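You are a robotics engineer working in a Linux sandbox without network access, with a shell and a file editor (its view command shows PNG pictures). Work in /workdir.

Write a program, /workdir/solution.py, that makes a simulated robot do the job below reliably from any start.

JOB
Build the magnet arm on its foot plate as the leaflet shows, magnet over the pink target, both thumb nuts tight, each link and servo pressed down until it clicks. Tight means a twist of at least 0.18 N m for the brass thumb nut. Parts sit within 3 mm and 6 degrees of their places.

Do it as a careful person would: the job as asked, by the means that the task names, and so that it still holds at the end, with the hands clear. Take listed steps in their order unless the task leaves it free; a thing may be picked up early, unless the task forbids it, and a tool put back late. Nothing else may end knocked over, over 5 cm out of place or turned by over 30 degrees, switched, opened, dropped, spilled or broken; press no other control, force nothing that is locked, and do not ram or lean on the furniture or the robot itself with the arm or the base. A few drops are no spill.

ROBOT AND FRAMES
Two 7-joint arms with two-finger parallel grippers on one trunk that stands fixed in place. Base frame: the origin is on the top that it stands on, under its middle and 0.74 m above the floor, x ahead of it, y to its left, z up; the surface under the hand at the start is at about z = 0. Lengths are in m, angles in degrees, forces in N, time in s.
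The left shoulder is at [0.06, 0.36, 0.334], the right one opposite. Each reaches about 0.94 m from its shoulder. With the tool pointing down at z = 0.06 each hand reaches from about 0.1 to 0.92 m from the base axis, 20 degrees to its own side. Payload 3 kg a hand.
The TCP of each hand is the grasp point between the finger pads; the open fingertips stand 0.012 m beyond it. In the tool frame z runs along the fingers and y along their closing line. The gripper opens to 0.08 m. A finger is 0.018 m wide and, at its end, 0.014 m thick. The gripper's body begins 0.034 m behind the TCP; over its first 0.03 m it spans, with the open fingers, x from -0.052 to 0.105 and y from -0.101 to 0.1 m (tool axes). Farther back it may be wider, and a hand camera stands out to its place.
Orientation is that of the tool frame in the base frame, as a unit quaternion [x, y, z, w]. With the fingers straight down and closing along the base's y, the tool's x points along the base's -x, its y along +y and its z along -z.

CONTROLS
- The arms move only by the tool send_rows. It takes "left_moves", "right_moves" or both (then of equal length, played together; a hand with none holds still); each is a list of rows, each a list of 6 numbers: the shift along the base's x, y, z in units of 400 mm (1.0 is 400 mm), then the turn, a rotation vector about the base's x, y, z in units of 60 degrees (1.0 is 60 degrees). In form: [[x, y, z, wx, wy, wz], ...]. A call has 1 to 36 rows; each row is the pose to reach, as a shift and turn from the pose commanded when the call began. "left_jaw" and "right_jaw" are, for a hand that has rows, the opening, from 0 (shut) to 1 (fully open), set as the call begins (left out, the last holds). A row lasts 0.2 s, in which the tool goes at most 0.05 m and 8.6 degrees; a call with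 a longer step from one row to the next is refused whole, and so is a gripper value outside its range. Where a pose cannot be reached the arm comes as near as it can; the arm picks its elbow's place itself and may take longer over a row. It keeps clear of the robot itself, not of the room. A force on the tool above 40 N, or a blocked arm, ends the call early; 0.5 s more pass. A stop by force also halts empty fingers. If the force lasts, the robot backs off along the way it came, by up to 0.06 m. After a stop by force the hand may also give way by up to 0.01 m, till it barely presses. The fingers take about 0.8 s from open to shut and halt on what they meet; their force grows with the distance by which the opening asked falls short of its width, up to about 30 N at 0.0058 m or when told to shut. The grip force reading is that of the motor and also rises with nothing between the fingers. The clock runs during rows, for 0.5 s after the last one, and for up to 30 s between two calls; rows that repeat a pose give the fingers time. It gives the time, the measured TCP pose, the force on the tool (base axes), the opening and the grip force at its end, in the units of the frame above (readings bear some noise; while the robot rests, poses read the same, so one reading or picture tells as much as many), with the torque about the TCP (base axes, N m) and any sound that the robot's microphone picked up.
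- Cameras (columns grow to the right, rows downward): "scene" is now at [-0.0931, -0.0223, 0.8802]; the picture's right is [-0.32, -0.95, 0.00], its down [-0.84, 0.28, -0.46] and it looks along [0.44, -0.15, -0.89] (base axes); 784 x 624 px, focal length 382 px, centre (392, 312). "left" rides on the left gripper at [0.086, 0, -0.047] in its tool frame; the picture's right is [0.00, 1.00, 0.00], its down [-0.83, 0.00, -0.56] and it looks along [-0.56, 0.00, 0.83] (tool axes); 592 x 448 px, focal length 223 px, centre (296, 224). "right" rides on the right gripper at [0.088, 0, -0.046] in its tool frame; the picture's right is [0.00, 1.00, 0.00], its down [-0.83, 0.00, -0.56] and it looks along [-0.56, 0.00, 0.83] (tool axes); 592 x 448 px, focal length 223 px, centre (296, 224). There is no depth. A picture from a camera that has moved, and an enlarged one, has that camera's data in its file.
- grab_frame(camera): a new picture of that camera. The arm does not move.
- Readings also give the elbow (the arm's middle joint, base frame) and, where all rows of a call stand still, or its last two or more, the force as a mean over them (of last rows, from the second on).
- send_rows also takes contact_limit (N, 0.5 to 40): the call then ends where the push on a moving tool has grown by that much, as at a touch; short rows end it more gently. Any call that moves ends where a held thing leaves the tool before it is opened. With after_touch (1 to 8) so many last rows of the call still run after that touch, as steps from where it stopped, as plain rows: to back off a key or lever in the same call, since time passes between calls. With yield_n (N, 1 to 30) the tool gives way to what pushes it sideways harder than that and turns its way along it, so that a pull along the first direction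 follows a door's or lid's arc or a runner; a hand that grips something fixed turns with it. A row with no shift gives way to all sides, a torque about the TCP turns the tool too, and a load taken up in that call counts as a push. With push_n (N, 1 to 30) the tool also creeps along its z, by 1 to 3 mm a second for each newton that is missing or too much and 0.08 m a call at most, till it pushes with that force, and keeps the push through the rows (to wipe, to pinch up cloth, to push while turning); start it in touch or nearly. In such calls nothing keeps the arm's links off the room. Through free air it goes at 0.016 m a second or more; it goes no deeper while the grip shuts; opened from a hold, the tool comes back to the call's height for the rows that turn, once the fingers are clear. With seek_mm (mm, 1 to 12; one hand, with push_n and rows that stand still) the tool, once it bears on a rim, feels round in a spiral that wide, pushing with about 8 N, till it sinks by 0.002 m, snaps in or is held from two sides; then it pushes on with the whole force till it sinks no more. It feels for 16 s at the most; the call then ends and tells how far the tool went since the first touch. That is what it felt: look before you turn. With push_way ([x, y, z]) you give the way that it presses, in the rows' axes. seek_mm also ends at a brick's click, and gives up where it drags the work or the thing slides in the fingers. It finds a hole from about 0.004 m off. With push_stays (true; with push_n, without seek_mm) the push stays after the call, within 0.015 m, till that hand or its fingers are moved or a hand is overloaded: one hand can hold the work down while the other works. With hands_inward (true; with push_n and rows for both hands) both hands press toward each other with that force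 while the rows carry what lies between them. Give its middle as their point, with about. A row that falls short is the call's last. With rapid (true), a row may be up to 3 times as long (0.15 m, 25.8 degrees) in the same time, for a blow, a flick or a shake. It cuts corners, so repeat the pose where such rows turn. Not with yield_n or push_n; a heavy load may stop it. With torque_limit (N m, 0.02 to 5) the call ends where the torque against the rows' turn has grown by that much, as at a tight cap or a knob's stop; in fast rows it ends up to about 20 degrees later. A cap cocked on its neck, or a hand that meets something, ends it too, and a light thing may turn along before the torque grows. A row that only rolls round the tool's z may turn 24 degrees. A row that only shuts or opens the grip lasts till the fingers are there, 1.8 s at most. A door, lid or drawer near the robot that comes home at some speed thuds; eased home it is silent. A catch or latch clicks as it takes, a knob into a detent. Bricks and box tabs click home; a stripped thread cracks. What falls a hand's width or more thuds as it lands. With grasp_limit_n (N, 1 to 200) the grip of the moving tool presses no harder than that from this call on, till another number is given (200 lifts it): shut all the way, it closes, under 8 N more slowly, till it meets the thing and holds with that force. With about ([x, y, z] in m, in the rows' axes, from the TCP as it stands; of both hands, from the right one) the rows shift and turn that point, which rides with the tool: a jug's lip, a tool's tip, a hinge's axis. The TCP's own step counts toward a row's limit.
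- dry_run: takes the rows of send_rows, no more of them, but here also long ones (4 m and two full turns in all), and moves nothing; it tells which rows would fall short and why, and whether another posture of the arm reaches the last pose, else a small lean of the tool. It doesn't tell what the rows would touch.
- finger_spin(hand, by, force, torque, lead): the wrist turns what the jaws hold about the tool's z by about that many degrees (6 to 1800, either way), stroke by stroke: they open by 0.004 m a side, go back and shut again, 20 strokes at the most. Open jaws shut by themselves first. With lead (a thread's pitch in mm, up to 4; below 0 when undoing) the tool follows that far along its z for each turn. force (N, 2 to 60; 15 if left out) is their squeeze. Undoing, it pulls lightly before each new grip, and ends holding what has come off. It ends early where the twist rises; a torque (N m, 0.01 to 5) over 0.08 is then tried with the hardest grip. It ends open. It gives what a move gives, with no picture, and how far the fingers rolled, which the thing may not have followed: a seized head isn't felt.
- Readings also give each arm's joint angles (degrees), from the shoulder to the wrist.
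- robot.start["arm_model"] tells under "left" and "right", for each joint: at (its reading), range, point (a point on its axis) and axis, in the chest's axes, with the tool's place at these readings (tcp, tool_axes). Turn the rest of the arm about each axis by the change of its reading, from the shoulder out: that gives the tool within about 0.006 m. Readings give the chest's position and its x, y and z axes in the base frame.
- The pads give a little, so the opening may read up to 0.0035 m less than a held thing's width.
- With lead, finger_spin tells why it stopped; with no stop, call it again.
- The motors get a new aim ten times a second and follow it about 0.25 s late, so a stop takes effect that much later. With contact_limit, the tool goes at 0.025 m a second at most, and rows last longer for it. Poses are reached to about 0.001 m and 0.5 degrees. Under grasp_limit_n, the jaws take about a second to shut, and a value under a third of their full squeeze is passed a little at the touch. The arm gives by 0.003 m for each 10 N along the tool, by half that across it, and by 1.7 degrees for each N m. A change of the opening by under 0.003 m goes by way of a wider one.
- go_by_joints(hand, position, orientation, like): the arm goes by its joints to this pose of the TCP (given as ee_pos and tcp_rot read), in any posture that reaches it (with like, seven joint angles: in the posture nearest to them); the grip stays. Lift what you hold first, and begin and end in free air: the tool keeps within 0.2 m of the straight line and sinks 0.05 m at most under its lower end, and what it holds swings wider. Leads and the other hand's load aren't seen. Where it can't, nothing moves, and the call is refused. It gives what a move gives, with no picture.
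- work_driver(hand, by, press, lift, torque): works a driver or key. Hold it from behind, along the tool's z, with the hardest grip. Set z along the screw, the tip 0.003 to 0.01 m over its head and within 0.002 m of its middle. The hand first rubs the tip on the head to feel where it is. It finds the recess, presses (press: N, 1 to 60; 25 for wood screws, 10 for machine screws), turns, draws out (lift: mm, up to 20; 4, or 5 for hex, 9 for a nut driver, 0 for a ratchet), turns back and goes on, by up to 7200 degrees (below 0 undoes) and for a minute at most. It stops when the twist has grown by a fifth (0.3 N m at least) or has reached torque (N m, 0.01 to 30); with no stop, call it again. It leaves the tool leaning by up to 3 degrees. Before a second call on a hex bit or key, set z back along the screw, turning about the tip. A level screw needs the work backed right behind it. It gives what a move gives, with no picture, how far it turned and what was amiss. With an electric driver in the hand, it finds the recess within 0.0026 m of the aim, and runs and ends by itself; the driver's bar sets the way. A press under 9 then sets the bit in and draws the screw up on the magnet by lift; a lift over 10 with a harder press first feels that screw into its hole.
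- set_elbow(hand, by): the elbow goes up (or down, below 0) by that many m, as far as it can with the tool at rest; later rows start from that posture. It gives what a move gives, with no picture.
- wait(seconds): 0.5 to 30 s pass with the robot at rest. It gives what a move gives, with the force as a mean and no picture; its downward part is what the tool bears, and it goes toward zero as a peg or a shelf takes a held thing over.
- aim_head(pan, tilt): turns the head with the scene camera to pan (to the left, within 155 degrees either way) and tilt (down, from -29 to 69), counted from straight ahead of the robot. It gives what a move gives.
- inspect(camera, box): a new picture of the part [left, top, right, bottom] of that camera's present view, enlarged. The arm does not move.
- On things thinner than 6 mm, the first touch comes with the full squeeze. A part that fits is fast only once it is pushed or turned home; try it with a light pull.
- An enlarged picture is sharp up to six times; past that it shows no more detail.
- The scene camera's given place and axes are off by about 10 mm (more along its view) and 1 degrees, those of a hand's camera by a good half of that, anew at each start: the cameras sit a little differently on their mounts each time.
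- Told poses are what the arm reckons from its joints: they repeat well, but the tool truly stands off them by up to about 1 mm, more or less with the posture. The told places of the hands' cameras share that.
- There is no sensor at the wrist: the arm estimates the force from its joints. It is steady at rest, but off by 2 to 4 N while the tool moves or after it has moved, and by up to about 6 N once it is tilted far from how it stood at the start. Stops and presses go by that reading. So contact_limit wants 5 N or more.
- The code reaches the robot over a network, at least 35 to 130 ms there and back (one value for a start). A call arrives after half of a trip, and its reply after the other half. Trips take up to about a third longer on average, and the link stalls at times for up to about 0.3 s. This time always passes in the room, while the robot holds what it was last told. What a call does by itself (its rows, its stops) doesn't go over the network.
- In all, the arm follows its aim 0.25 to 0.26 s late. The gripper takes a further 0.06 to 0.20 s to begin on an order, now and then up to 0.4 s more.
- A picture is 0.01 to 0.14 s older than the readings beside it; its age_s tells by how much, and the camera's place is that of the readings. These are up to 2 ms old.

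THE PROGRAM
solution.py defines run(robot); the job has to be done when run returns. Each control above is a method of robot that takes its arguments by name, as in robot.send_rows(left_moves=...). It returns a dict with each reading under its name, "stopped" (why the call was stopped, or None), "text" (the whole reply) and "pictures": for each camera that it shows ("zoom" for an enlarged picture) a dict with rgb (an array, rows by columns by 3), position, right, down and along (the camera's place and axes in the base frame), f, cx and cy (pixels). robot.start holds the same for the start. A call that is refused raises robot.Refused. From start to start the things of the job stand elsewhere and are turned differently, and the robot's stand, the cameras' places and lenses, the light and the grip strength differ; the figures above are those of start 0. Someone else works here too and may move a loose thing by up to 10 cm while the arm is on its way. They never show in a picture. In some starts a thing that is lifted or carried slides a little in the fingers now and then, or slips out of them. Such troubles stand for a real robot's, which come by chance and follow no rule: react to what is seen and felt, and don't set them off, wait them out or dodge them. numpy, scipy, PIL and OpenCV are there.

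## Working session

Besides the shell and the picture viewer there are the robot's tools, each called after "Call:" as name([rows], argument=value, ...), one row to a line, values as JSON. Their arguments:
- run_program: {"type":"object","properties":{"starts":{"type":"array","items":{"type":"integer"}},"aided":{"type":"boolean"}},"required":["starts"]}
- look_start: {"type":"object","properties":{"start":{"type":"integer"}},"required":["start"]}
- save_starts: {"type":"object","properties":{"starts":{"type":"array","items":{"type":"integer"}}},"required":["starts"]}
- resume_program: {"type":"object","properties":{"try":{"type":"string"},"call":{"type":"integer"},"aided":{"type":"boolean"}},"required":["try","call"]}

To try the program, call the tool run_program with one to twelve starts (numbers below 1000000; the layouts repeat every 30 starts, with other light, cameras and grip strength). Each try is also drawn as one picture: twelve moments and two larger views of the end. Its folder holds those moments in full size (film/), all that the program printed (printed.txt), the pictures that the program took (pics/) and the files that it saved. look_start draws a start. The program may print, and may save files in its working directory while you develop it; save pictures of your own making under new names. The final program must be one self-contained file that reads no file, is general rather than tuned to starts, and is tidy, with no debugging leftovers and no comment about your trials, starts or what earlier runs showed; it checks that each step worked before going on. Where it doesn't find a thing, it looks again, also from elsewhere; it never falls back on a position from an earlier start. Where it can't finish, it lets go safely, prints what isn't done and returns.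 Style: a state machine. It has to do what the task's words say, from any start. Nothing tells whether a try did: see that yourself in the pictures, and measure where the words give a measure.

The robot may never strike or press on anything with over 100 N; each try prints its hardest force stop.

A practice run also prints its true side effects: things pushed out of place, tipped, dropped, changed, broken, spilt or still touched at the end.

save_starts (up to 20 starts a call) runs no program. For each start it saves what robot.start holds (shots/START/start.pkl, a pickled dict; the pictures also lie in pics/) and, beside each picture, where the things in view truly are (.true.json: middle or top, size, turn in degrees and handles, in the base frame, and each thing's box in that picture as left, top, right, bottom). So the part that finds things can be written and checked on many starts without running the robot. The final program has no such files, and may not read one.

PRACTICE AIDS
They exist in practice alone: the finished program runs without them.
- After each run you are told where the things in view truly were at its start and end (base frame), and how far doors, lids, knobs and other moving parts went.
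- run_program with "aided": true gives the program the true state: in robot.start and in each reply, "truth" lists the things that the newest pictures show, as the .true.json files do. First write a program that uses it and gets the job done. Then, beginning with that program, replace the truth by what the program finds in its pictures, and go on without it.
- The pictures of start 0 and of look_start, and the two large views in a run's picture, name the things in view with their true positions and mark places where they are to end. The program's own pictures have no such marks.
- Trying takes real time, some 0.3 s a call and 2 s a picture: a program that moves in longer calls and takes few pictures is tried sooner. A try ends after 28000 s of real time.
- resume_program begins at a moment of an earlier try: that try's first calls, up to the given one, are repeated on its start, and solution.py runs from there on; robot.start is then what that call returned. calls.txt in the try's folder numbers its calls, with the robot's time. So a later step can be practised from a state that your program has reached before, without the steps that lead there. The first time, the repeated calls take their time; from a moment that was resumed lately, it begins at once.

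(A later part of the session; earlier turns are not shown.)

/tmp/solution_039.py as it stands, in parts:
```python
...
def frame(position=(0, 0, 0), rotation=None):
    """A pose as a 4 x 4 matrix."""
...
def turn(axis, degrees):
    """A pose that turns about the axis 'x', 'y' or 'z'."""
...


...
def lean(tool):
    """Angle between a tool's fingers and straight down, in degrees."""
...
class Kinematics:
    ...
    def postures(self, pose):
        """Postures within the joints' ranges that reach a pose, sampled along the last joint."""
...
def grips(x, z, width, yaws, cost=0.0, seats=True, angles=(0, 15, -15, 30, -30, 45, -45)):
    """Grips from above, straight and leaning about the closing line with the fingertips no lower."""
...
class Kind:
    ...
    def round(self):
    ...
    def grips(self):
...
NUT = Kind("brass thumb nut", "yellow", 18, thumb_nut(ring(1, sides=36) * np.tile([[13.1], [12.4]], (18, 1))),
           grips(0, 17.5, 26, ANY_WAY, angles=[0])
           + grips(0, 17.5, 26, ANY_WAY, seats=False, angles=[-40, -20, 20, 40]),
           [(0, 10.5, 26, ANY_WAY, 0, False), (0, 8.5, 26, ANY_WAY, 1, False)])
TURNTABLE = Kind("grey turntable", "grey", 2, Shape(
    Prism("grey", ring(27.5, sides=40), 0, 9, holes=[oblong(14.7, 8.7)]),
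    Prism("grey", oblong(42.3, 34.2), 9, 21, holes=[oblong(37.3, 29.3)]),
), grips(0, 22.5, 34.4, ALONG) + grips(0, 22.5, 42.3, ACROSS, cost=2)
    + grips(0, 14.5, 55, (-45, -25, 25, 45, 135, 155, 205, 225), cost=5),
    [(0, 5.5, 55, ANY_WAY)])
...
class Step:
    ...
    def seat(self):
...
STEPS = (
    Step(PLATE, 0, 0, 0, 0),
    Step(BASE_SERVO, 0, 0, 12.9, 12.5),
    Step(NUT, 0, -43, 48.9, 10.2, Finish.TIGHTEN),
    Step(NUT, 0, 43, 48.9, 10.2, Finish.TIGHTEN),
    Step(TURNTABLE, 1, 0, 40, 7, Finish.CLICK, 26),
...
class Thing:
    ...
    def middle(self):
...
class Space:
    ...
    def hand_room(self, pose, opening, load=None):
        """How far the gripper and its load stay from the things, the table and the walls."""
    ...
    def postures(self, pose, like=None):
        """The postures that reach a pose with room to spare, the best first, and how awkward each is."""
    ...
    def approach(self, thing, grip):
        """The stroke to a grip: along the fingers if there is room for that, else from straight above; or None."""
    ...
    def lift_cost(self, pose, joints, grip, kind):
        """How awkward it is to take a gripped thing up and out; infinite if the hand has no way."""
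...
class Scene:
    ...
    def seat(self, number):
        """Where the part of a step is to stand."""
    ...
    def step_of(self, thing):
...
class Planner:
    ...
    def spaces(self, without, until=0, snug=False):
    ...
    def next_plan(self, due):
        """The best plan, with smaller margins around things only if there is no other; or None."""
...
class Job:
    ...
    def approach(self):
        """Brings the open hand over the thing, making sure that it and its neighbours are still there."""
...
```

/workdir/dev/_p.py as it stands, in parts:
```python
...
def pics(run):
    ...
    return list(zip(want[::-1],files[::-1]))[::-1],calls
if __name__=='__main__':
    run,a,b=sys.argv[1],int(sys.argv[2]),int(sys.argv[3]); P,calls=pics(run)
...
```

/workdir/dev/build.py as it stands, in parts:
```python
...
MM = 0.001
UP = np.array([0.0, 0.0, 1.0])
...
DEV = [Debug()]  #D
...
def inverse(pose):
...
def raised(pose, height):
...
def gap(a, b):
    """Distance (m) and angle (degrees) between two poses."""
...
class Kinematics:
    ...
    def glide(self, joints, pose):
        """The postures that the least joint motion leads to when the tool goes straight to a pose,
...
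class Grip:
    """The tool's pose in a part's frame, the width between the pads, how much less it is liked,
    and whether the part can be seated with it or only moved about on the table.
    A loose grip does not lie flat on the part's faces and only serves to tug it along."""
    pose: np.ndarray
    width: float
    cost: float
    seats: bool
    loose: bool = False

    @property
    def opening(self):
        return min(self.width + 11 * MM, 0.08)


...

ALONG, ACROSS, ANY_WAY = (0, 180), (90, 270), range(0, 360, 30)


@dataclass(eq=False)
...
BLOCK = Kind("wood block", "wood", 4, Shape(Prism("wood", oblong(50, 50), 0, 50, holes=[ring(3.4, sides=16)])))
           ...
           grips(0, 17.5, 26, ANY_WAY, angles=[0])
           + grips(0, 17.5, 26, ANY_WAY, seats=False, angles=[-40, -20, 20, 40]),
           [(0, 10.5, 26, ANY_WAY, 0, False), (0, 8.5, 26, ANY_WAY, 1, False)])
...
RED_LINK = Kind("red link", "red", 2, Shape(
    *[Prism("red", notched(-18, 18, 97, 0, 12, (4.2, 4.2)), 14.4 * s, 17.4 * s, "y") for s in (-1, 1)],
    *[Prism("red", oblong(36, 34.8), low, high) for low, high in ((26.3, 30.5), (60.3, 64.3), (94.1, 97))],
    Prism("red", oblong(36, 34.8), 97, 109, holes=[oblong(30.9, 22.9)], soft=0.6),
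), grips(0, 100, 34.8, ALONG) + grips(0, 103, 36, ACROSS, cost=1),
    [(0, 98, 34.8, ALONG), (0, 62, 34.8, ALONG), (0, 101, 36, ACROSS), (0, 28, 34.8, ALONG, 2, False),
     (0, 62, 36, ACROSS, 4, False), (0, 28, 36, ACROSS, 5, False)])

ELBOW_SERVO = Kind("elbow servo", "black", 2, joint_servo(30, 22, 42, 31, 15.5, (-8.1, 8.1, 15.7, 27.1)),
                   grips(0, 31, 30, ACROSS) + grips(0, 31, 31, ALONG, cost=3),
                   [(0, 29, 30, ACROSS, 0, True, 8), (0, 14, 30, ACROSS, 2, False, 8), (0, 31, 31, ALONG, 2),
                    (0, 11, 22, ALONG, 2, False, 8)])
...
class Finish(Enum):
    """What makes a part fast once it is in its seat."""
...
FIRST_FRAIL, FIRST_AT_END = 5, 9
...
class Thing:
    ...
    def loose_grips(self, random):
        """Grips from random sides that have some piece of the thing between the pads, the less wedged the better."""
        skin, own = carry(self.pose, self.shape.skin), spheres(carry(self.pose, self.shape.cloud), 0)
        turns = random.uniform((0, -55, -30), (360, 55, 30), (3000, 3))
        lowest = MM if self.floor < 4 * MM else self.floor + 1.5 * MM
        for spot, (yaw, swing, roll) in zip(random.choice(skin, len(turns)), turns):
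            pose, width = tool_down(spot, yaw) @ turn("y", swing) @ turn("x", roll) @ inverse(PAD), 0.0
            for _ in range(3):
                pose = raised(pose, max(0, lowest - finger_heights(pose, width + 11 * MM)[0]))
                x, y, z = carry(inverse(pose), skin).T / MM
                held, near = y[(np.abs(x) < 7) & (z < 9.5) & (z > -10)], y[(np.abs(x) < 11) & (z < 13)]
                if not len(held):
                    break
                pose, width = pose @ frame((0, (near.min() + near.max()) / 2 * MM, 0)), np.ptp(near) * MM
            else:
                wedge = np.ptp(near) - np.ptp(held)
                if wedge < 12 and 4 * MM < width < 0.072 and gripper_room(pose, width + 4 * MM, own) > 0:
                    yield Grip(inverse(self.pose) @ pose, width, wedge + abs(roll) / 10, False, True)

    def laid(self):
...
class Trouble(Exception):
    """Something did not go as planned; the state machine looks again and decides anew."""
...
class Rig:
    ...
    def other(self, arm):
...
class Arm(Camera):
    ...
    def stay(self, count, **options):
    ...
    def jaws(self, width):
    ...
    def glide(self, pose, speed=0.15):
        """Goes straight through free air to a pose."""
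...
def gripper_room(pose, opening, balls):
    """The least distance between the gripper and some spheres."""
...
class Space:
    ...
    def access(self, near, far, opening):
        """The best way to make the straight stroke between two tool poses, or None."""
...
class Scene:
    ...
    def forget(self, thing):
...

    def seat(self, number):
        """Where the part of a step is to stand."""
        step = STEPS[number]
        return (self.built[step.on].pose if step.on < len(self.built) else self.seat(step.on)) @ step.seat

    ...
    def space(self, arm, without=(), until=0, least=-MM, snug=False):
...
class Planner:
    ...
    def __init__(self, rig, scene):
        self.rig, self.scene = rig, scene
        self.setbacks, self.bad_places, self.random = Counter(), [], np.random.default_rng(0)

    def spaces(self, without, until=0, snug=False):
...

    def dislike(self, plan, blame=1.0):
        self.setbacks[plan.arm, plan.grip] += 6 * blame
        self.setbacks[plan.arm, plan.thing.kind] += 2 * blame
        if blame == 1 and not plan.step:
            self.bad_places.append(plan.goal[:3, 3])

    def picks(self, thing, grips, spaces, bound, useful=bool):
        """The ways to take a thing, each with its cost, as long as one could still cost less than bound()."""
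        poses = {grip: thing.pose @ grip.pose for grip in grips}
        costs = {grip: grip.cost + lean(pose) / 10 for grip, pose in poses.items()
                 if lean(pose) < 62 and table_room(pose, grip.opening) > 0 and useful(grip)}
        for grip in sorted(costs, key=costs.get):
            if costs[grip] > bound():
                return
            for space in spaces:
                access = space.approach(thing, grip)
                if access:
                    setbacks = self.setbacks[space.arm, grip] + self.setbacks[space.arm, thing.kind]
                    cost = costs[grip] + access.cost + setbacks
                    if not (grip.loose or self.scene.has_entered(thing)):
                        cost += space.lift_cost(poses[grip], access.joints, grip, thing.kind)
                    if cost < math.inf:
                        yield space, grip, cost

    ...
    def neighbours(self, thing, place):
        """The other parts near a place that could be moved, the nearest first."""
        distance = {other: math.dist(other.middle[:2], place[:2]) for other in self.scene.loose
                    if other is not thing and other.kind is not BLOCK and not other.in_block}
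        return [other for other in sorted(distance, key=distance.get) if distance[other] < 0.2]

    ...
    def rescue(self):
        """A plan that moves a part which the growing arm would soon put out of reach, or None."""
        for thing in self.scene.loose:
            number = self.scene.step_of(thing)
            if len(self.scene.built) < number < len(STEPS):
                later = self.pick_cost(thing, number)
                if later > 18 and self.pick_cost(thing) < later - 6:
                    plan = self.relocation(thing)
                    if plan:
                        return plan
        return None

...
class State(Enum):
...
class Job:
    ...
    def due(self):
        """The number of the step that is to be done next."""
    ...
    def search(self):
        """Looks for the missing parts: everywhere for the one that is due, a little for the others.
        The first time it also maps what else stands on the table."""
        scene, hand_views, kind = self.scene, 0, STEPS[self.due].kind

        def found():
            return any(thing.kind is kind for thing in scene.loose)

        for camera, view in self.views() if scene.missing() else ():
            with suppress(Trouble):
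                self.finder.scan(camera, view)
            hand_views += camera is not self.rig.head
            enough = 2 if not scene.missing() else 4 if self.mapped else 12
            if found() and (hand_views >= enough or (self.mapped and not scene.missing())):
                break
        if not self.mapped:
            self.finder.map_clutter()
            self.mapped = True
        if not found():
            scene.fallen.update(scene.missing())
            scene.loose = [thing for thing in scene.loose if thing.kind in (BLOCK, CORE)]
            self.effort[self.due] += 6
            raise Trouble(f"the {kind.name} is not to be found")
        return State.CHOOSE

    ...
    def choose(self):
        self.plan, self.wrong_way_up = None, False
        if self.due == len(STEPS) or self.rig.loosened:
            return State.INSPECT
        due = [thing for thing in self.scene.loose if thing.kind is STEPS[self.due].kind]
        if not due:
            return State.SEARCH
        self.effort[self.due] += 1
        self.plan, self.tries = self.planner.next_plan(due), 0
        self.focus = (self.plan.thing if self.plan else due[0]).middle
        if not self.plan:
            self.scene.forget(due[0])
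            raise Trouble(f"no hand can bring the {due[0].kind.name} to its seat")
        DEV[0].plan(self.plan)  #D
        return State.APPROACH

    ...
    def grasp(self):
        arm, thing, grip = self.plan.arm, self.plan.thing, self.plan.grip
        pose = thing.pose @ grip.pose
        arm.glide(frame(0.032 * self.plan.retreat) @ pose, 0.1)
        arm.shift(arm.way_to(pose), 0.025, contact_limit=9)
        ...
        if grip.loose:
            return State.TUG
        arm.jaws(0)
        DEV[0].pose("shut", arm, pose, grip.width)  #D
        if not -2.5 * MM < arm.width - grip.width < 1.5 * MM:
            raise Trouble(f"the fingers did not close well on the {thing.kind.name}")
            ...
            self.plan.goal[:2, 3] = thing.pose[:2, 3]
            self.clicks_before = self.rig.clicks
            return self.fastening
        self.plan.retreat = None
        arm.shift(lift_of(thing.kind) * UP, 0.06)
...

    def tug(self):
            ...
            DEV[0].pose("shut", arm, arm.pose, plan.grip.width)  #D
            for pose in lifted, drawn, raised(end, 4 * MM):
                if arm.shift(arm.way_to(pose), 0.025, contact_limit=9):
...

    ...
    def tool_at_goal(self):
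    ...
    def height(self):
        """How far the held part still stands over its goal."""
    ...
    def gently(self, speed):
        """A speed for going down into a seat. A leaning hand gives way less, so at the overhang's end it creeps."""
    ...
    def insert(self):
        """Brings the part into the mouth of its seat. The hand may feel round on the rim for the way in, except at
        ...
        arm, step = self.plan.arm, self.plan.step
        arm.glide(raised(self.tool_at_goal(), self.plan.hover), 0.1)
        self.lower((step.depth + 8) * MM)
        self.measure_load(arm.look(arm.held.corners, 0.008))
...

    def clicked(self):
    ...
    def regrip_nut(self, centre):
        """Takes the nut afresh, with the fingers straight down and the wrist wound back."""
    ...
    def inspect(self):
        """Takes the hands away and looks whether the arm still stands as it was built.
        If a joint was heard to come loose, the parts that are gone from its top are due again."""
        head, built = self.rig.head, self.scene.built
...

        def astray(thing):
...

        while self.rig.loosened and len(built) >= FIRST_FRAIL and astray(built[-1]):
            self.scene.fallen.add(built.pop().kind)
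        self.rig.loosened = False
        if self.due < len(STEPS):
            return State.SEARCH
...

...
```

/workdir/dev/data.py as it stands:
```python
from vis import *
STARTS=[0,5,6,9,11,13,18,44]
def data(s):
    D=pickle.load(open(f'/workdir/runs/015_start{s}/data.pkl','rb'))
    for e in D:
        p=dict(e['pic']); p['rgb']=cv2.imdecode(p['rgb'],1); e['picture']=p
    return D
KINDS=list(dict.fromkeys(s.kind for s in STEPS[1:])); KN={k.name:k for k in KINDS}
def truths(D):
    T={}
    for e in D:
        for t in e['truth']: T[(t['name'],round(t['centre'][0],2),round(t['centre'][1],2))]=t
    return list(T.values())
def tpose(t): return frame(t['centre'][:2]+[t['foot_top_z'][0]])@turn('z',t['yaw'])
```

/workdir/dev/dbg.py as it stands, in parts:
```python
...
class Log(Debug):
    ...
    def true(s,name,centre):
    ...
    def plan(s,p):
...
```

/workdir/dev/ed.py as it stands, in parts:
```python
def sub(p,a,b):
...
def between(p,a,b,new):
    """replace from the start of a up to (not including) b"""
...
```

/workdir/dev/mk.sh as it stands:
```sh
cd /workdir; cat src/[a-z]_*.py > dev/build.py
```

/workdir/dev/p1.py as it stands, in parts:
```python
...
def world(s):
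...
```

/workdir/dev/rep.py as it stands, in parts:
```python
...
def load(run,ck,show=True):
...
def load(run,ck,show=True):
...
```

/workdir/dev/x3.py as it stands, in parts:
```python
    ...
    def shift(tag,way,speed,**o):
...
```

```bash
cd /workdir; cp /tmp/solution_039.py solution.py; cd dev; python - <<'EOF'
import pickle,json
t=pickle.load(open('ty.pkl','rb'))
for s in (21,27,28,29):
    T={}
    for c in ('scene','left','right'):
        for x in json.load(open(f'/workdir/shots/{s}/pics/000_{c}.true.json'))['things']: T[(x['name'],tuple(x['centre']))]=x
    ly=[x for x in T.values() if x['name']=='magnet arm leaflet'][0]['centre'][1]
    t[s]=min((-.17,-.12,-.07,-.02,.03,.08),key=lambda y:abs(y-ly-.023))
    print(s,t[s],[(x['name'][:9],x['centre'][:2],x['yaw']) for x in T.values()])
pickle.dump(t,open('ty.pkl','wb'))
EOF
cat > q1.py <<'EOF'
from p1 import *
def setup(s,kind,xy,yaw):
    j,R=world(s); sc=j.scene
    sc.loose=[t for t in sc.loose if math.dist(t.middle[:2],xy)>.01]
    th=Thing(kind,frame([*xy,0])@turn('z',yaw)); sc.loose.append(th)
    n=sc.step_of(th)
    while len(sc.built)<n:
        k=STEPS[len(sc.built)].kind; sc.loose=[t for t in sc.loose if t.kind is not k]; sc.built.append(Thing(k,sc.seat(len(sc.built))))
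    return j,R,th
def desc(p): return p and (p.arm.name,'loose' if p.grip.loose else p.thing.grips.index(p.grip),round(lean(p.thing.pose@p.grip.pose)),round(p.cost,1),bool(p.step),np.round(p.goal[:3,3],3).tolist())
if __name__=='__main__':
  for s,kind,xy,yaw in ((29,NUT,(.08,-.024),0),(27,TURNTABLE,(.028,.106),20),(27,TURNTABLE,(.028,.106),70),(27,TURNTABLE,(.028,.106),130)):
    j,R,th=setup(s,kind,xy,yaw); print(s,yaw,flush=True)
    for sp in j.planner.spaces([th]):
        for i,g in enumerate(th.grips):
            pose=th.pose@g.pose; room=sp.hand_room(pose,g.opening)
            if room>-0.004:
                a=sp.approach(th,g)
                print('  ',sp.arm.name,i,'lean',round(lean(pose)),'dir',np.round(pose[:3,2],2),'room',round(room*1000,1),len(sp.postures(pose)[0]),len(sp.kinematics.postures(pose)),a and (round(a.cost,1),round(sp.lift_cost(pose,a.joints,g,kind),1)),flush=True)
    print('  PLAN',desc(j.planner.next_plan([th])),flush=True)
EOF
export OMP_NUM_THREADS=1 OPENBLAS_NUM_THREADS=1; (python -B q1.py > /tmp/q1.txt 2>&1 &); python -B _p.py 039_start239 185 235 5 0.55
```

```text
21 -0.02 [('base serv', [0.133, 0.198], -149.0), ('red magne', [0.229, 0.053], -150.0), ('steel mag', [0.348, -0.338], 125.0), ('brass thu', [0.13, -0.214], -63.0), ('brass thu', [0.154, 0.056], 149.0), ('grey turn', [0.258, 0.204], -99.0), ('shoulder ', [0.384, 0.321], -41.0), ('red link', [0.426, -0.023], -169.0), ('elbow ser', [0.445, -0.084], -79.0), ('yellow li', [0.193, -0.077], 112.0), ('blue magn', [0.292, -0.194], 55.0), ('gear driv', [0.593, 0.45], -90.0), ('magnet ar', [0.603, -0.021], -87.0), ('drilled w', [0.348, -0.338], -55.0)]
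27 0.03 [('base serv', [0.239, 0.315], 26.0), ('red magne', [0.442, 0.039], -43.0), ('steel mag', [0.338, -0.375], 101.0), ('brass thu', [0.323, -0.208], 88.0), ('brass thu', [0.4, 0.284], -24.0), ('grey turn', [0.028, 0.106], 116.0), ('shoulder ', [0.247, 0.194], -117.0), ('red link', [0.252, -0.289], -17.0), ('elbow ser', [0.371, -0.306], 89.0), ('yellow li', [0.176, 0.051], -29.0), ('blue magn', [0.183, -0.13], 31.0), ('magnet ar', [0.594, -0.016], -95.0), ('gear driv', [0.593, 0.45], -90.0), ('drilled w', [0.338, -0.375], -79.0)]
28 -0.02 [('base serv', [0.313, 0.131], -123.0), ('red magne', [0.21, 0.18], 94.0), ('steel mag', [0.253, -0.254], 64.0), ('brass thu', [0.445, 0.352], 91.0), ('brass thu', [0.463, 0.15], 15.0), ('grey turn', [0.297, 0.235], 175.0), ('shoulder ', [0.183, 0.129], 168.0), ('red link', [0.162, 0.002], -10.0), ('elbow ser', [0.179, -0.249], 26.0), ('yellow li', [0.354, -0.288], 124.0), ('blue magn', [0.211, -0.16], -9.0), ('magnet ar', [0.617, -0.046], -91.0), ('drilled w', [0.253, -0.254], -116.0), ('gear driv', [0.593, 0.45], -90.0)]
29 0.03 [('base serv', [0.246, 0.024], -110.0), ('red magne', [0.254, 0.141], 170.0), ('steel mag', [0.26, -0.356], 115.0), ('brass thu', [0.279, -0.186], -43.0), ('grey turn', [0.134, 0.24], 94.0), ('shoulder ', [0.289, 0.218], 71.0), ('red link', [0.222, -0.264], -96.0), ('elbow ser', [0.298, -0.281], 0.0), ('yellow li', [0.151, -0.097], -2.0), ('blue magn', [0.439, -0.241], 27.0), ('magnet ar', [0.605, 0.008], -89.0), ('drilled w', [0.26, -0.356], -65.0), ('gear driv', [0.593, 0.45], -90.0)]
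190 [0.1376, -0.0157, 0.1774]; 191 [0.1381, -0.0157, 0.1771]; 194 [0.1074, -0.0344, 0.1436]; 206 [0.2057, 0.0183, 0.2571]; 207 [0.2057, 0.0184, 0.2569]; 208 [0.2058, 0.0184, 0.2568]; 215 [0.1494, -0.0208, 0.1713]; 216 [0.1496, -0.0206, 0.1714]; 219 [0.1105, -0.0154, 0.1443]; 231 [0.2155, 0.0418, 0.2526]; 232 [0.216, 0.0417, 0.2527]; 
185:292.1g 186:294.1g 187:295.0s 188:297.5g 189:299.1g 190:299.2F 191:299.5i 192:300.1d 193:301.3s 194:301.3i 195:302.5s 196:304.4s 197:308.2s 198:308.9s 199:314.1s 200:314.8s 201:316.6s 202:317.3s 203:319.5s 204:321.2s 205:322.6s 206:322.7F 207:323.0i 208:332.2i 209:363.8g 210:366.1g 211:366.8s 212:368.8g 213:370.6g 214:371.6s 215:371.6F 216:372.1i 217:375.8d 218:377.0s 219:377.0i 220:380.2s 221:382.2s 222:386.1s 223:386.9s 224:392.4s 225:393.4s 226:395.3s 227:396.1s 228:398.2s 229:399.9s 230:401.4s 231:401.4F 232:401.7i 233:432.9g 234:434.7g 235:436.6g
```

View /tmp/m.png

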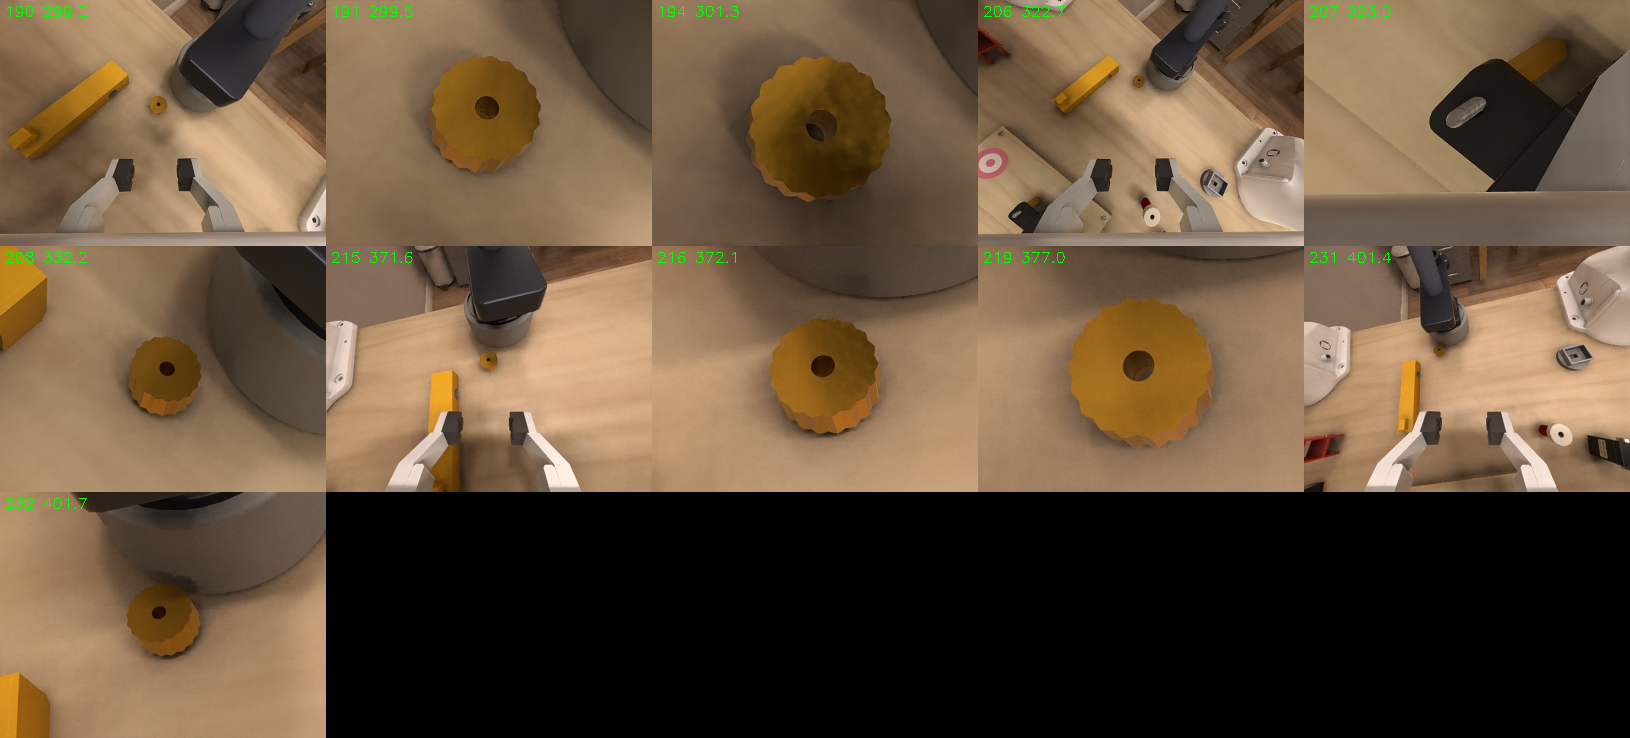

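```bash
cd /workdir; cat dev/ed.py; cat > /tmp/e.py <<'EOF'
import sys; sys.path.insert(0,'/workdir/dev')
from ed import *
between('l_job','    def press(self):','    def regrip_nut(self, centre):','''    def slide(self, height):
        """Slides the held part down to some height over its seat, or until it bears."""
        if self.height() > height + 2 * MM and not self.clicked():
            self.plan.arm.shift((height - self.height()) * UP, self.gently(0.02), contact_limit=6)
            DEV[0].seat("slide", self)  #D

    def snap_home(self):
        """Presses the part down, ever harder, until it clicks. The last bit is left to a steady push, because a hand
        that is stopped by the snap itself tugs at the joints below. Where no click is heard, a light pull tells
        whether the part is fast all the same; one that stood in its seat before may have clicked then."""
        arm, step = self.plan.arm, self.plan.step
        self.slide(4 * MM)
        for share in (0.4, 0.7, 1, 1):
            if not self.clicked():
                arm.stay(7, push_n=share * step.force, push_way=[0, 0, -1])
                DEV[0].seat(f"push{share}", self)  #D
        home, may_be_reversed = self.height() < 2.5 * MM, step.kind.reversible and step.kind in self.scene.fallen
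        if self.clicked() or (home and self.plan.thing.perched and not may_be_reversed):
            return
        if home:
            arm.stay(4, push_n=1, push_way=[0, 0, -1])
        if not (home and arm.shift(6 * MM * UP, 0.002, contact_limit=5)):
            self.wrong_way_up = home and may_be_reversed
            raise Trouble(f"the {step.kind.name} does not click")

    def press(self):
        """Brings the part all the way home."""
        arm, step = self.plan.arm, self.plan.step
        if step.finish is Finish.CLICK:
            self.snap_home()
        elif step.finish is Finish.PUSH:
            self.slide(-3 * MM)
            arm.stay(8, push_n=step.force, push_way=[0, 0, -1])
            DEV[0].seat("push", self)  #D
            if self.height() > 3.5 * MM:
                raise Trouble(f"the {step.kind.name} does not go all the way in")
        else:
            self.slide(self.plan.short - MM)
            if self.height() > (step.depth - 35) * MM:
                raise Trouble(f"the {step.kind.name} does not slide in")
        return State.RELEASE

''')
EOF
grep -h -A12 "PLAN blue" runs/03[67]*/log.txt >/dev/null; for k in "grey turn" "shoulder" "red link" "elbow" "yellow link" "blue"; do echo "== $k"; for f in runs/03[5-7]*/log.txt; do awk -v k="PLAN $k" 'index($0,"PLAN"){on=index($0,k)} on&&/heard: snap/{s=1; c=$0} s&&/ off /{print $3, $5; s=0}' $f; done | sed 's/\[.*,//; s/\]//' | awk '{n[$1]++; z[$1]+=$2; if($2>m[$1])m[$1]=$2} END{for(k in n) print k,n[k],z[k]/n[k],m[k]}'; done; cat /tmp/q1.txt
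```

```text
def sub(p,a,b):
    p='/workdir/src/'+p.removesuffix('.py')+'.py'; s=open(p).read(); assert s.count(a)==1,(p,s.count(a),a); open(p,'w').write(s.replace(a,b))
def between(p,a,b,new):
    """replace from the start of a up to (not including) b"""
    p='/workdir/src/'+p.removesuffix('.py')+'.py'; s=open(p).read(); assert s.count(a)==1,(p,s.count(a),a); i=s.index(a); k=s.index(b,i) if b else len(s); open(p,'w').write(s[:i]+new+s[k:])
== grey turn
seek 6 0.938833 1.2
mouth 9 1.19833 2.3
slide 21 0.848905 1.7
== shoulder
seek 11 0.0654545 0.446
push0.7 1 -0.4 
slide 24 0.081875 0.957
== red link
slide 36 1.54897 2.8
== elbow
seek 3 0.856667 2.2
slide 32 0.865281 3.4
== yellow link
push0.7 1 1.8 1.8
slide 33 1.31018 3.7
== blue
seek 1 -0.047 
push0.7 2 -1.031 
push1 1 -0.1 
slide 27 0.0136296 1.3
29 0
  PLAN ('right', 'loose', 45, np.float64(21.1), False, [0.18, 0.03, 0.0])
27 20
   left 7 lean 30 dir [-0.47 -0.17 -0.87] room -0.3 71 164 None
   left 8 lean 30 dir [-0.47 -0.17 -0.87] room -0.3 56 165 None
   left 11 lean 45 dir [-0.66 -0.24 -0.71] room 11.5 39 138 (np.float64(24.9), 10)
   left 14 lean 0 dir [ 0.  0. -1.] room 7.9 54 244 None
   left 18 lean 15 dir [ 0.09 -0.24 -0.97] room 14.6 15 121 (np.float64(22.8), 10)
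   left 21 lean 30 dir [ 0.17 -0.47 -0.87] room -3.9 59 113 None
   left 30 lean 0 dir [ 0. -0. -1.] room 1.4 52 232 (np.float64(41.5), 10)
   left 31 lean 0 dir [ 0. -0. -1.] room 5.1 52 222 (np.float64(37.1), 10)
   left 46 lean 15 dir [-0.18 -0.18 -0.97] room 8.0 29 171 (np.float64(20.5), 10)
   left 47 lean 15 dir [-0.11 -0.23 -0.97] room 8.0 32 150 (np.float64(20.0), 10)
   left 58 lean 30 dir [-0.35 -0.35 -0.87] room 8.0 54 161 (np.float64(25.8), np.float64(6.2))
   left 62 lean 30 dir [-0.35 -0.35 -0.87] room 3.6 45 133 (np.float64(26.3), np.float64(6.1))
   left 74 lean 45 dir [-0.5  -0.5  -0.71] room -2.4 39 134 None
   right 7 lean 30 dir [-0.47 -0.17 -0.87] room -0.3 65 85 None
   right 8 lean 30 dir [-0.47 -0.17 -0.87] room -0.3 65 85 None
   right 11 lean 45 dir [-0.66 -0.24 -0.71] room 11.5 57 75 (np.float64(3.7), inf)
   right 14 lean 0 dir [ 0.  0. -1.] room 7.9 0 57 None
   right 18 lean 15 dir [ 0.09 -0.24 -0.97] room 2.5 0 52 None
   right 21 lean 30 dir [ 0.17 -0.47 -0.87] room -3.9 0 81 None
   right 30 lean 0 dir [ 0. -0. -1.] room 1.4 0 86 None
   right 31 lean 0 dir [ 0. -0. -1.] room 5.1 0 86 None
   right 46 lean 15 dir [-0.18 -0.18 -0.97] room 8.0 11 85 None
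   right 47 lean 15 dir [-0.11 -0.23 -0.97] room 8.0 8 85 None
   right 58 lean 30 dir [-0.35 -0.35 -0.87] room 8.0 56 80 None
   right 62 lean 30 dir [-0.35 -0.35 -0.87] room 3.6 56 80 None
   right 74 lean 45 dir [-0.5  -0.5  -0.71] room -2.4 42 75 None
  PLAN ('right', 0, 0, np.float64(2.0), False, [0.38, 0.23, 0.0])
27 70
   left 0 lean 0 dir [ 0. -0. -1.] room 9.6 59 262 (np.float64(24.0), 10)
   left 4 lean 15 dir [-0.09 -0.24 -0.97] room 16.5 34 135 (np.float64(21.5), 10)
   left 29 lean 0 dir [ 0. -0. -1.] room 1.4 52 232 (np.float64(41.5), 10)
   left 30 lean 0 dir [ 0.  0. -1.] room 7.0 51 218 (np.float64(32.6), 10)
   left 31 lean 0 dir [ 0.  0. -1.] room 5.2 46 218 None
   left 45 lean 15 dir [-0.18 -0.18 -0.97] room 8.0 29 171 (np.float64(20.5), 10)
   left 46 lean 15 dir [ 0.02 -0.26 -0.97] room 8.0 19 124 (np.float64(26.6), 10)
   left 47 lean 15 dir [ 0.11 -0.23 -0.97] room 8.0 17 133 (np.float64(26.2), 10)
   left 56 lean 30 dir [-0.45 -0.21 -0.87] room 8.0 69 160 (np.float64(19.3), 10)
   left 57 lean 30 dir [-0.35 -0.35 -0.87] room 8.0 54 161 (np.float64(25.8), np.float64(6.2))
   left 59 lean 30 dir [ 0.21 -0.45 -0.87] room 0.6 52 132 (np.float64(42.5), np.float64(6.2))
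   left 60 lean 30 dir [-0.45 -0.21 -0.87] room 3.6 55 150 (np.float64(21.7), 10)
   left 61 lean 30 dir [-0.35 -0.35 -0.87] room 3.6 45 133 (np.float64(26.3), np.float64(6.1))
   left 72 lean 45 dir [-0.64 -0.3  -0.71] room 8.0 43 153 (np.float64(23.7), np.float64(6.3))
   left 73 lean 45 dir [-0.5  -0.5  -0.71] room -2.4 39 134 None
   left 75 lean 45 dir [ 0.3  -0.64 -0.71] room -3.6 30 153 None
   right 0 lean 0 dir [ 0. -0. -1.] room 9.6 0 85 None
   right 4 lean 15 dir [-0.09 -0.24 -0.97] room 5.1 10 84 None
   right 29 lean 0 dir [ 0. -0. -1.] room 1.4 0 86 None
   right 30 lean 0 dir [ 0.  0. -1.] room 7.0 0 61 None
   right 31 lean 0 dir [ 0.  0. -1.] room 5.2 0 61 None
   right 45 lean 15 dir [-0.18 -0.18 -0.97] room 8.0 11 85 None
   right 46 lean 15 dir [ 0.02 -0.26 -0.97] room 8.0 1 66 None
   right 47 lean 15 dir [ 0.11 -0.23 -0.97] room 8.0 0 50 None
   right 56 lean 30 dir [-0.45 -0.21 -0.87] room 8.0 63 85 (np.float64(2.6), inf)
   right 57 lean 30 dir [-0.35 -0.35 -0.87] room 8.0 56 80 None
   right 59 lean 30 dir [ 0.21 -0.45 -0.87] room 0.6 0 80 None
   right 60 lean 30 dir [-0.45 -0.21 -0.87] room 3.6 63 85 (np.float64(5.0), inf)
   right 61 lean 30 dir [-0.35 -0.35 -0.87] room 3.6 56 80 None
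   right 72 lean 45 dir [-0.64 -0.3  -0.71] room 8.0 56 76 (np.float64(4.7), inf)
   right 73 lean 45 dir [-0.5  -0.5  -0.71] room -2.4 42 75 None
   right 75 lean 45 dir [ 0.3  -0.64 -0.71] room -3.6 8 80 None
```

```bash
cd /workdir; cp -r src /tmp/src_bak_039; cat > /tmp/e.py <<'EOF'
import sys; sys.path.insert(0,'/workdir/dev')
from ed import *
between('l_job','    def press(self):','    def regrip_nut(self, centre):','''    def slide(self, height):
        """Slides the held part down to some height over its seat, or until it bears."""
        if self.height() > max(MM, height + 2 * MM) and not self.clicked():
            self.plan.arm.shift((height - self.height()) * UP, self.gently(0.02), contact_limit=6)
            DEV[0].seat("slide", self)  #D

    def snap_home(self):
        """Presses the part down, ever harder, until it clicks. A stiff hand that is stopped by the snap itself would
        tug at the joints below, so the last bit is left to a steady push. Where no click is heard, a light pull tells
        whether the part is fast all the same; one that was found up on the arm may have clicked before."""
        arm, step = self.plan.arm, self.plan.step
        self.slide((-3 if self.at_end and lean(arm.pose) < 35 else 5) * MM)
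        for share in (0.4, 0.7, 1, 1):
            if not self.clicked():
                arm.stay(7, push_n=share * step.force, push_way=[0, 0, -1])
                DEV[0].seat(f"push{share}", self)  #D
        home, may_be_reversed = self.height() < 2 * MM, step.kind.reversible and step.kind in self.scene.fallen
        if self.clicked() or (home and self.plan.thing.perched and not may_be_reversed):
            return
        if not (home and arm.shift(6 * MM * UP, 0.005, contact_limit=5)):
            self.wrong_way_up = home and may_be_reversed
            raise Trouble(f"the {step.kind.name} does not click")

    def press(self):
        """Brings the part all the way home."""
        arm, step = self.plan.arm, self.plan.step
        if step.finish is Finish.CLICK:
            self.snap_home()
        elif step.finish is Finish.PUSH:
            self.slide(-3 * MM)
            arm.stay(8, push_n=step.force, push_way=[0, 0, -1])
            DEV[0].seat("push", self)  #D
            if self.height() > 3.5 * MM:
                raise Trouble(f"the {step.kind.name} does not go all the way in")
        else:
            self.slide(self.plan.short - MM)
            if self.height() > (step.depth - 35) * MM:
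                raise Trouble(f"the {step.kind.name} does not slide in")
        return State.RELEASE

''')
sub('l_job','''            return State.TUG
        arm.jaws(0)
''','''            return State.TUG
        self.clicks_before = self.rig.clicks
        arm.jaws(0)
''')
sub('l_job','''            self.clicks_before = self.rig.clicks
            return self.fastening
''','''            return self.fastening
''')
sub('l_job','''        arm.glide(raised(self.tool_at_goal(), self.plan.hover), 0.1)
''','''        if self.rig.loosened:
            raise Trouble("a joint of the arm has come loose")
        arm.glide(raised(self.tool_at_goal(), self.plan.hover), 0.1)
''')
sub('l_job','''        If a joint was heard to come loose, the parts that are gone from its top are due again."""''',
'''        If a joint was heard to come loose, the parts that are gone from its top are due again,
        and those that are left on top are pressed home anew."""''')
sub('l_job','''        while self.rig.loosened and len(built) >= FIRST_FRAIL and astray(built[-1]):
            self.scene.fallen.add(built.pop().kind)
        self.rig.loosened = False
''','''        if self.rig.loosened:
            while len(built) >= FIRST_FRAIL and astray(built[-1]):
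                self.scene.fallen.add(built.pop().kind)
            self.scene.doubt_top()
            self.rig.loosened = False
''')
sub('j_scene','''    def seat(self, number):''','''    def doubt_top(self):
        """Counts the topmost snapped part as loose in its seat; with the elbow servo also the link that bears it."""
        step = STEPS[len(self.built) - 1]
        for _ in range((step.finish is Finish.CLICK) + (step.kind is ELBOW_SERVO)):
            self.loose.append(self.built.pop())
            self.fallen.add(self.loose[-1].kind)

    def seat(self, number):''')
sub('d_parts','''), grips(0, 100, 34.8, ALONG) + grips(0, 103, 36, ACROSS, cost=1),
''','''), grips(0, 100, 34.8, ALONG) + grips(0, 103, 36, ACROSS, cost=1)
    + grips(0, 97, 34.8, ALONG, cost=4, angles=FLAT) + grips(0, 99, 36, ACROSS, cost=5, angles=FLAT),
''')
sub('d_parts','''ALONG, ACROSS, ANY_WAY = (0, 180), (90, 270), range(0, 360, 30)
''','''ALONG, ACROSS, ANY_WAY = (0, 180), (90, 270), range(0, 360, 30)
FLAT = (58, -58)
''')
sub('d_parts','angles=[-40, -20, 20, 40]','angles=(20, -20, 35, -35, 47, -47) + FLAT')
sub('d_parts','''                if wedge < 12 and 4 * MM < width < 0.072 and gripper_room(pose, width + 4 * MM, own) > 0:
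                    yield Grip(inverse(self.pose) @ pose, width, wedge + abs(roll) / 10, False, True)
''','''                holds = wedge < (2.5 if self.upright else 12) and 4 * MM < width < 0.072
                if holds and gripper_room(pose, width + 4 * MM, own) > 0:
                    yield Grip(inverse(self.pose) @ pose, width, 4 + 1.5 * wedge + abs(roll) / 10, False, True)
''')
sub('d_parts','''        """Grips from random sides that have some piece of the thing between the pads, the less wedged the better."""
''','''        """Grips for tugging: the proper ones, and some from random sides that have any piece of the thing between
        the pads. These are liked the less, the more wedged that piece is: it would be squeezed out."""
        yield from (replace(grip, seats=False, loose=True) for grip in self.grips)
''')
sub('d_parts','''    A loose grip does not lie flat on the part's faces and only serves to tug it along."""''','''    A loose grip need not lie flat on the part's faces and only serves to tug it along."""''')
sub('l_job','''            for pose in lifted, drawn, raised(end, 4 * MM):''','''            for pose in lifted, drawn, raised(end, (4 if gap(lifted, end)[1] > 5 else 1) * MM):''')
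# setbacks
sub('k_planner','''        self.setbacks, self.bad_places, self.random = Counter(), [], np.random.default_rng(0)
''','''        self.failures, self.bad_places, self.random = [], [], np.random.default_rng(0)
''')
between('k_planner','    def dislike(self, plan, blame=1.0):','    def picks(','''    def dislike(self, plan, blame=1.0):
        self.failures.append((plan, blame))
        if blame == 1 and not plan.step:
            self.bad_places.append(plan.goal[:3, 3])

    def setback(self, arm, thing, grip):
        """How much less a grip is liked after this hand's failures with the part, above all with like poses."""
        total = 0.0
        for plan, blame in self.failures:
            if plan.arm is arm and plan.thing.kind is thing.kind:
                distance, angle = gap(thing.pose @ grip.pose, plan.thing.pose @ plan.grip.pose)
                total += blame * (2 + 4 * (grip is plan.grip) + 8 * blame * (distance < 0.035 and angle < 40))
        return total

''')
sub('k_planner','''                    setbacks = self.setbacks[space.arm, grip] + self.setbacks[space.arm, thing.kind]
                    cost = costs[grip] + access.cost + setbacks
''','''                    cost = costs[grip] + access.cost + self.setback(space.arm, thing, grip)
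''')
sub('k_planner','''                    if other is not thing and other.kind is not BLOCK and not other.in_block}''','''                    if other is not thing and other.kind is not BLOCK and not other.in_block and not other.perched}''')
sub('k_planner','''            if len(self.scene.built) < number < len(STEPS):''','''            if len(self.scene.built) < number < len(STEPS) and not thing.perched:''')
sub('l_job','self.effort[self.due] += 6','self.effort[self.due] += 8')
sub('l_job','''            self.scene.forget(due[0])
''','''            self.scene.forget(due[0])
            self.effort[self.due] += 2
''')
EOF
python /tmp/e.py; cat /tmp/q1.txt | tail -3; pkill -f q1.py; sh dev/mk.sh; cd dev; grep -n "setbacks" *.py | grep -v build | head; cat > q2.py <<'EOF'
from q1 import *
import time
def go(j,th,tag):
    t=time.process_time(); p=j.planner.next_plan([th]); print(tag,p and p.thing.kind.name,p and (p.arm.name,p.grip.loose,round(p.grip.cost,1),np.round((p.thing.pose@p.grip.pose)[:3,2],2),round(p.cost,1),bool(p.step),np.round(p.goal[:3,3],3).tolist()),j.scene.caution,round(time.process_time()-t),flush=True); return p
def clear(j,n):
    sc=j.scene
    while len(sc.built)<n:
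        k=STEPS[len(sc.built)].kind; sc.loose=[t for t in sc.loose if t.kind is not k]; sc.built.append(Thing(k,sc.seat(len(sc.built))))
for s,kind,xy,yaw in ((29,NUT,(.08,-.024),0),(29,NUT,(.066,-.028),0),(27,TURNTABLE,(.028,.106),116)):
    j,R,th=setup(s,kind,xy,yaw); j.scene.loose=[t for t in j.scene.loose if t.kind is not kind or t is th]
    j.planner.rescue=lambda:None
    for k in range(3):
        p=go(j,th,(s,xy))
        if p: j.planner.dislike(p)
for s in (0,3,5):
    j,R=world(s); clear(j,8); j.scene.doubt_top()
    th=[t for t in j.scene.loose if t.kind is RED_LINK][0]; p=go(j,th,('reseat',s))
EOF
export OMP_NUM_THREADS=1 OPENBLAS_NUM_THREADS=1; (python -B q2.py > /tmp/q2.txt 2>&1 &); python -B - <<'EOF'
import sys; sys.argv=['x']
from _p import pics
P,calls=pics('039_start238')
print(' '.join(f"{c[0]}:{float(c[1]):.0f}{c[3][0] if c[3]!='grab_frame' else 'F'}{'!' if len(c)>4 else ''}" for c in calls[330:620]))
EOF
cat ../runs/039_start238/printed.txt
```

```text
   right 44 lean 15 dir [-0.02 -0.26 -0.97] room 8.0 6 74 None
   right 45 lean 15 dir [ 0.07 -0.25 -0.97] room 6.7 0 56 None
  PLAN ('right', 0, 0, np.float64(2.0), False, [0.38, 0.23, 0.0])
331:559g 332:561g 333:563g 334:564g 335:565s 336:566s 337:568s 338:574s 339:576g 340:577s 341:578s 342:580s 343:586s 344:589g 345:591g 346:604s 347:606s 348:607s 349:614s 350:616g 351:619s 352:621g 353:626s 354:628s 355:636s 356:639g 357:641g 358:643g 359:644g 360:645s 361:646s 362:648s 363:655s 364:657g 365:658s 366:659s 367:661s 368:668s 369:670g 370:673g 371:674s 372:682s 373:684s 374:691s 375:692g 376:694s 377:701s 378:703s 379:709s 380:711g 381:713g 382:715g 383:716g 384:717s 385:718s 386:720g 387:722g 388:724g 389:726g
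Stopped because the left hand did not get through: . Not done: shoulder servo, red link, elbow servo, yellow link, blue magnet bracket, red magnet coil, steel magnet core.
```

```bash
cd /workdir; sed -n '292,350p' runs/039_start238/calls.txt | awk '{printf "%s:%s %s %s| ",$1,$2,$4,$5}'; echo; grep -c refused runs/039_start238/calls.txt; cd dev; python -B _p.py 039_start238 285 345 5 0.55
```

```text
292:465.5 send_rows | 293:467.1 send_rows | 294:467.2 inspect | 295:468.2 send_rows | 296:470.1 send_rows | 297:471.1 send_rows | 298:472.1 send_rows | 299:473.6 send_rows | 300:473.6 inspect | 301:478.4 send_rows | 302:480.2 go_by_joints | 303:480.3 grab_frame | 304:480.6 inspect | 305:481.2 dry_run | 306:482.4 send_rows | 307:482.5 inspect | 308:483.4 send_rows | 309:485.5 send_rows | 310:487.0 send_rows | 311:488.2 send_rows | 312:490.9 go_by_joints | 313:492.1 send_rows | 314:493.9 send_rows | 315:495.4 send_rows | 316:495.5 grab_frame | 317:495.9 inspect | 318:502.9 go_by_joints | 319:504.6 go_by_joints | 320:504.7 inspect | 321:505.9 inspect | 322:524.8 send_rows | 323:533.3 go_by_joints | 324:535.3 go_by_joints | 325:537.4 go_by_joints | 326:539.3 go_by_joints | 327:546.7 send_rows | 328:548.0 send_rows | 329:554.8 send_rows | 330:556.9 go_by_joints | 331:558.8 go_by_joints | 332:561.0 go_by_joints | 333:562.8 go_by_joints | 334:564.1 go_by_joints | 335:564.9 send_rows | 336:565.8 send_rows | 337:567.5 send_rows | 338:574.4 send_rows | 339:576.3 go_by_joints | 340:577.2 send_rows | 341:578.0 send_rows | 342:579.8 send_rows | 343:586.2 send_rows | 344:588.7 go_by_joints | 345:590.8 go_by_joints | 346:604.0 send_rows | 347:605.9 send_rows | 348:606.9 send_rows | 349:613.8 send_rows | 350:615.7 go_by_joints | 
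0
290 [0.3526, -0.0298, 0.1834]; 294 [0.3543, -0.054, 0.1374]; 300 [0.353, -0.0555, 0.1743]; 303 [0.1642, 0.047, 0.1771]; 304 [0.1647, 0.0468, 0.1771]; 307 [0.1655, 0.0469, 0.1289]; 316 [0.2565, 0.0331, 0.3135]; 317 [0.2565, 0.0331, 0.3134]; 320 [-0.0888, -0.0002, 0.8808]; 321 [-0.0887, -0.0002, 0.8808]; 
285:454.3s 286:456.4s 287:457.9s 288:459.1s 289:463.0g 290:463.2i 291:464.4s 292:465.5s 293:467.1s 294:467.2i 295:468.2s 296:470.1s 297:471.1s 298:472.1s 299:473.6s 300:473.6i 301:478.4s 302:480.2g 303:480.3F 304:480.6i 305:481.2d 306:482.4s 307:482.5i 308:483.4s 309:485.5s 310:487.0s 311:488.2s 312:490.9g 313:492.1s 314:493.9s 315:495.4s 316:495.5F 317:495.9i 318:502.9g 319:504.6g 320:504.7i 321:505.9i 322:524.8s 323:533.3g 324:535.3g 325:537.4g 326:539.3g 327:546.7s 328:548.0s 329:554.8s 330:556.9g 331:558.8g 332:561.0g 333:562.8g 334:564.1g 335:564.9s 336:565.8s 337:567.5s 338:574.4s 339:576.3g 340:577.2s 341:578.0s 342:579.8s 343:586.2s 344:588.7g 345:590.8g
```

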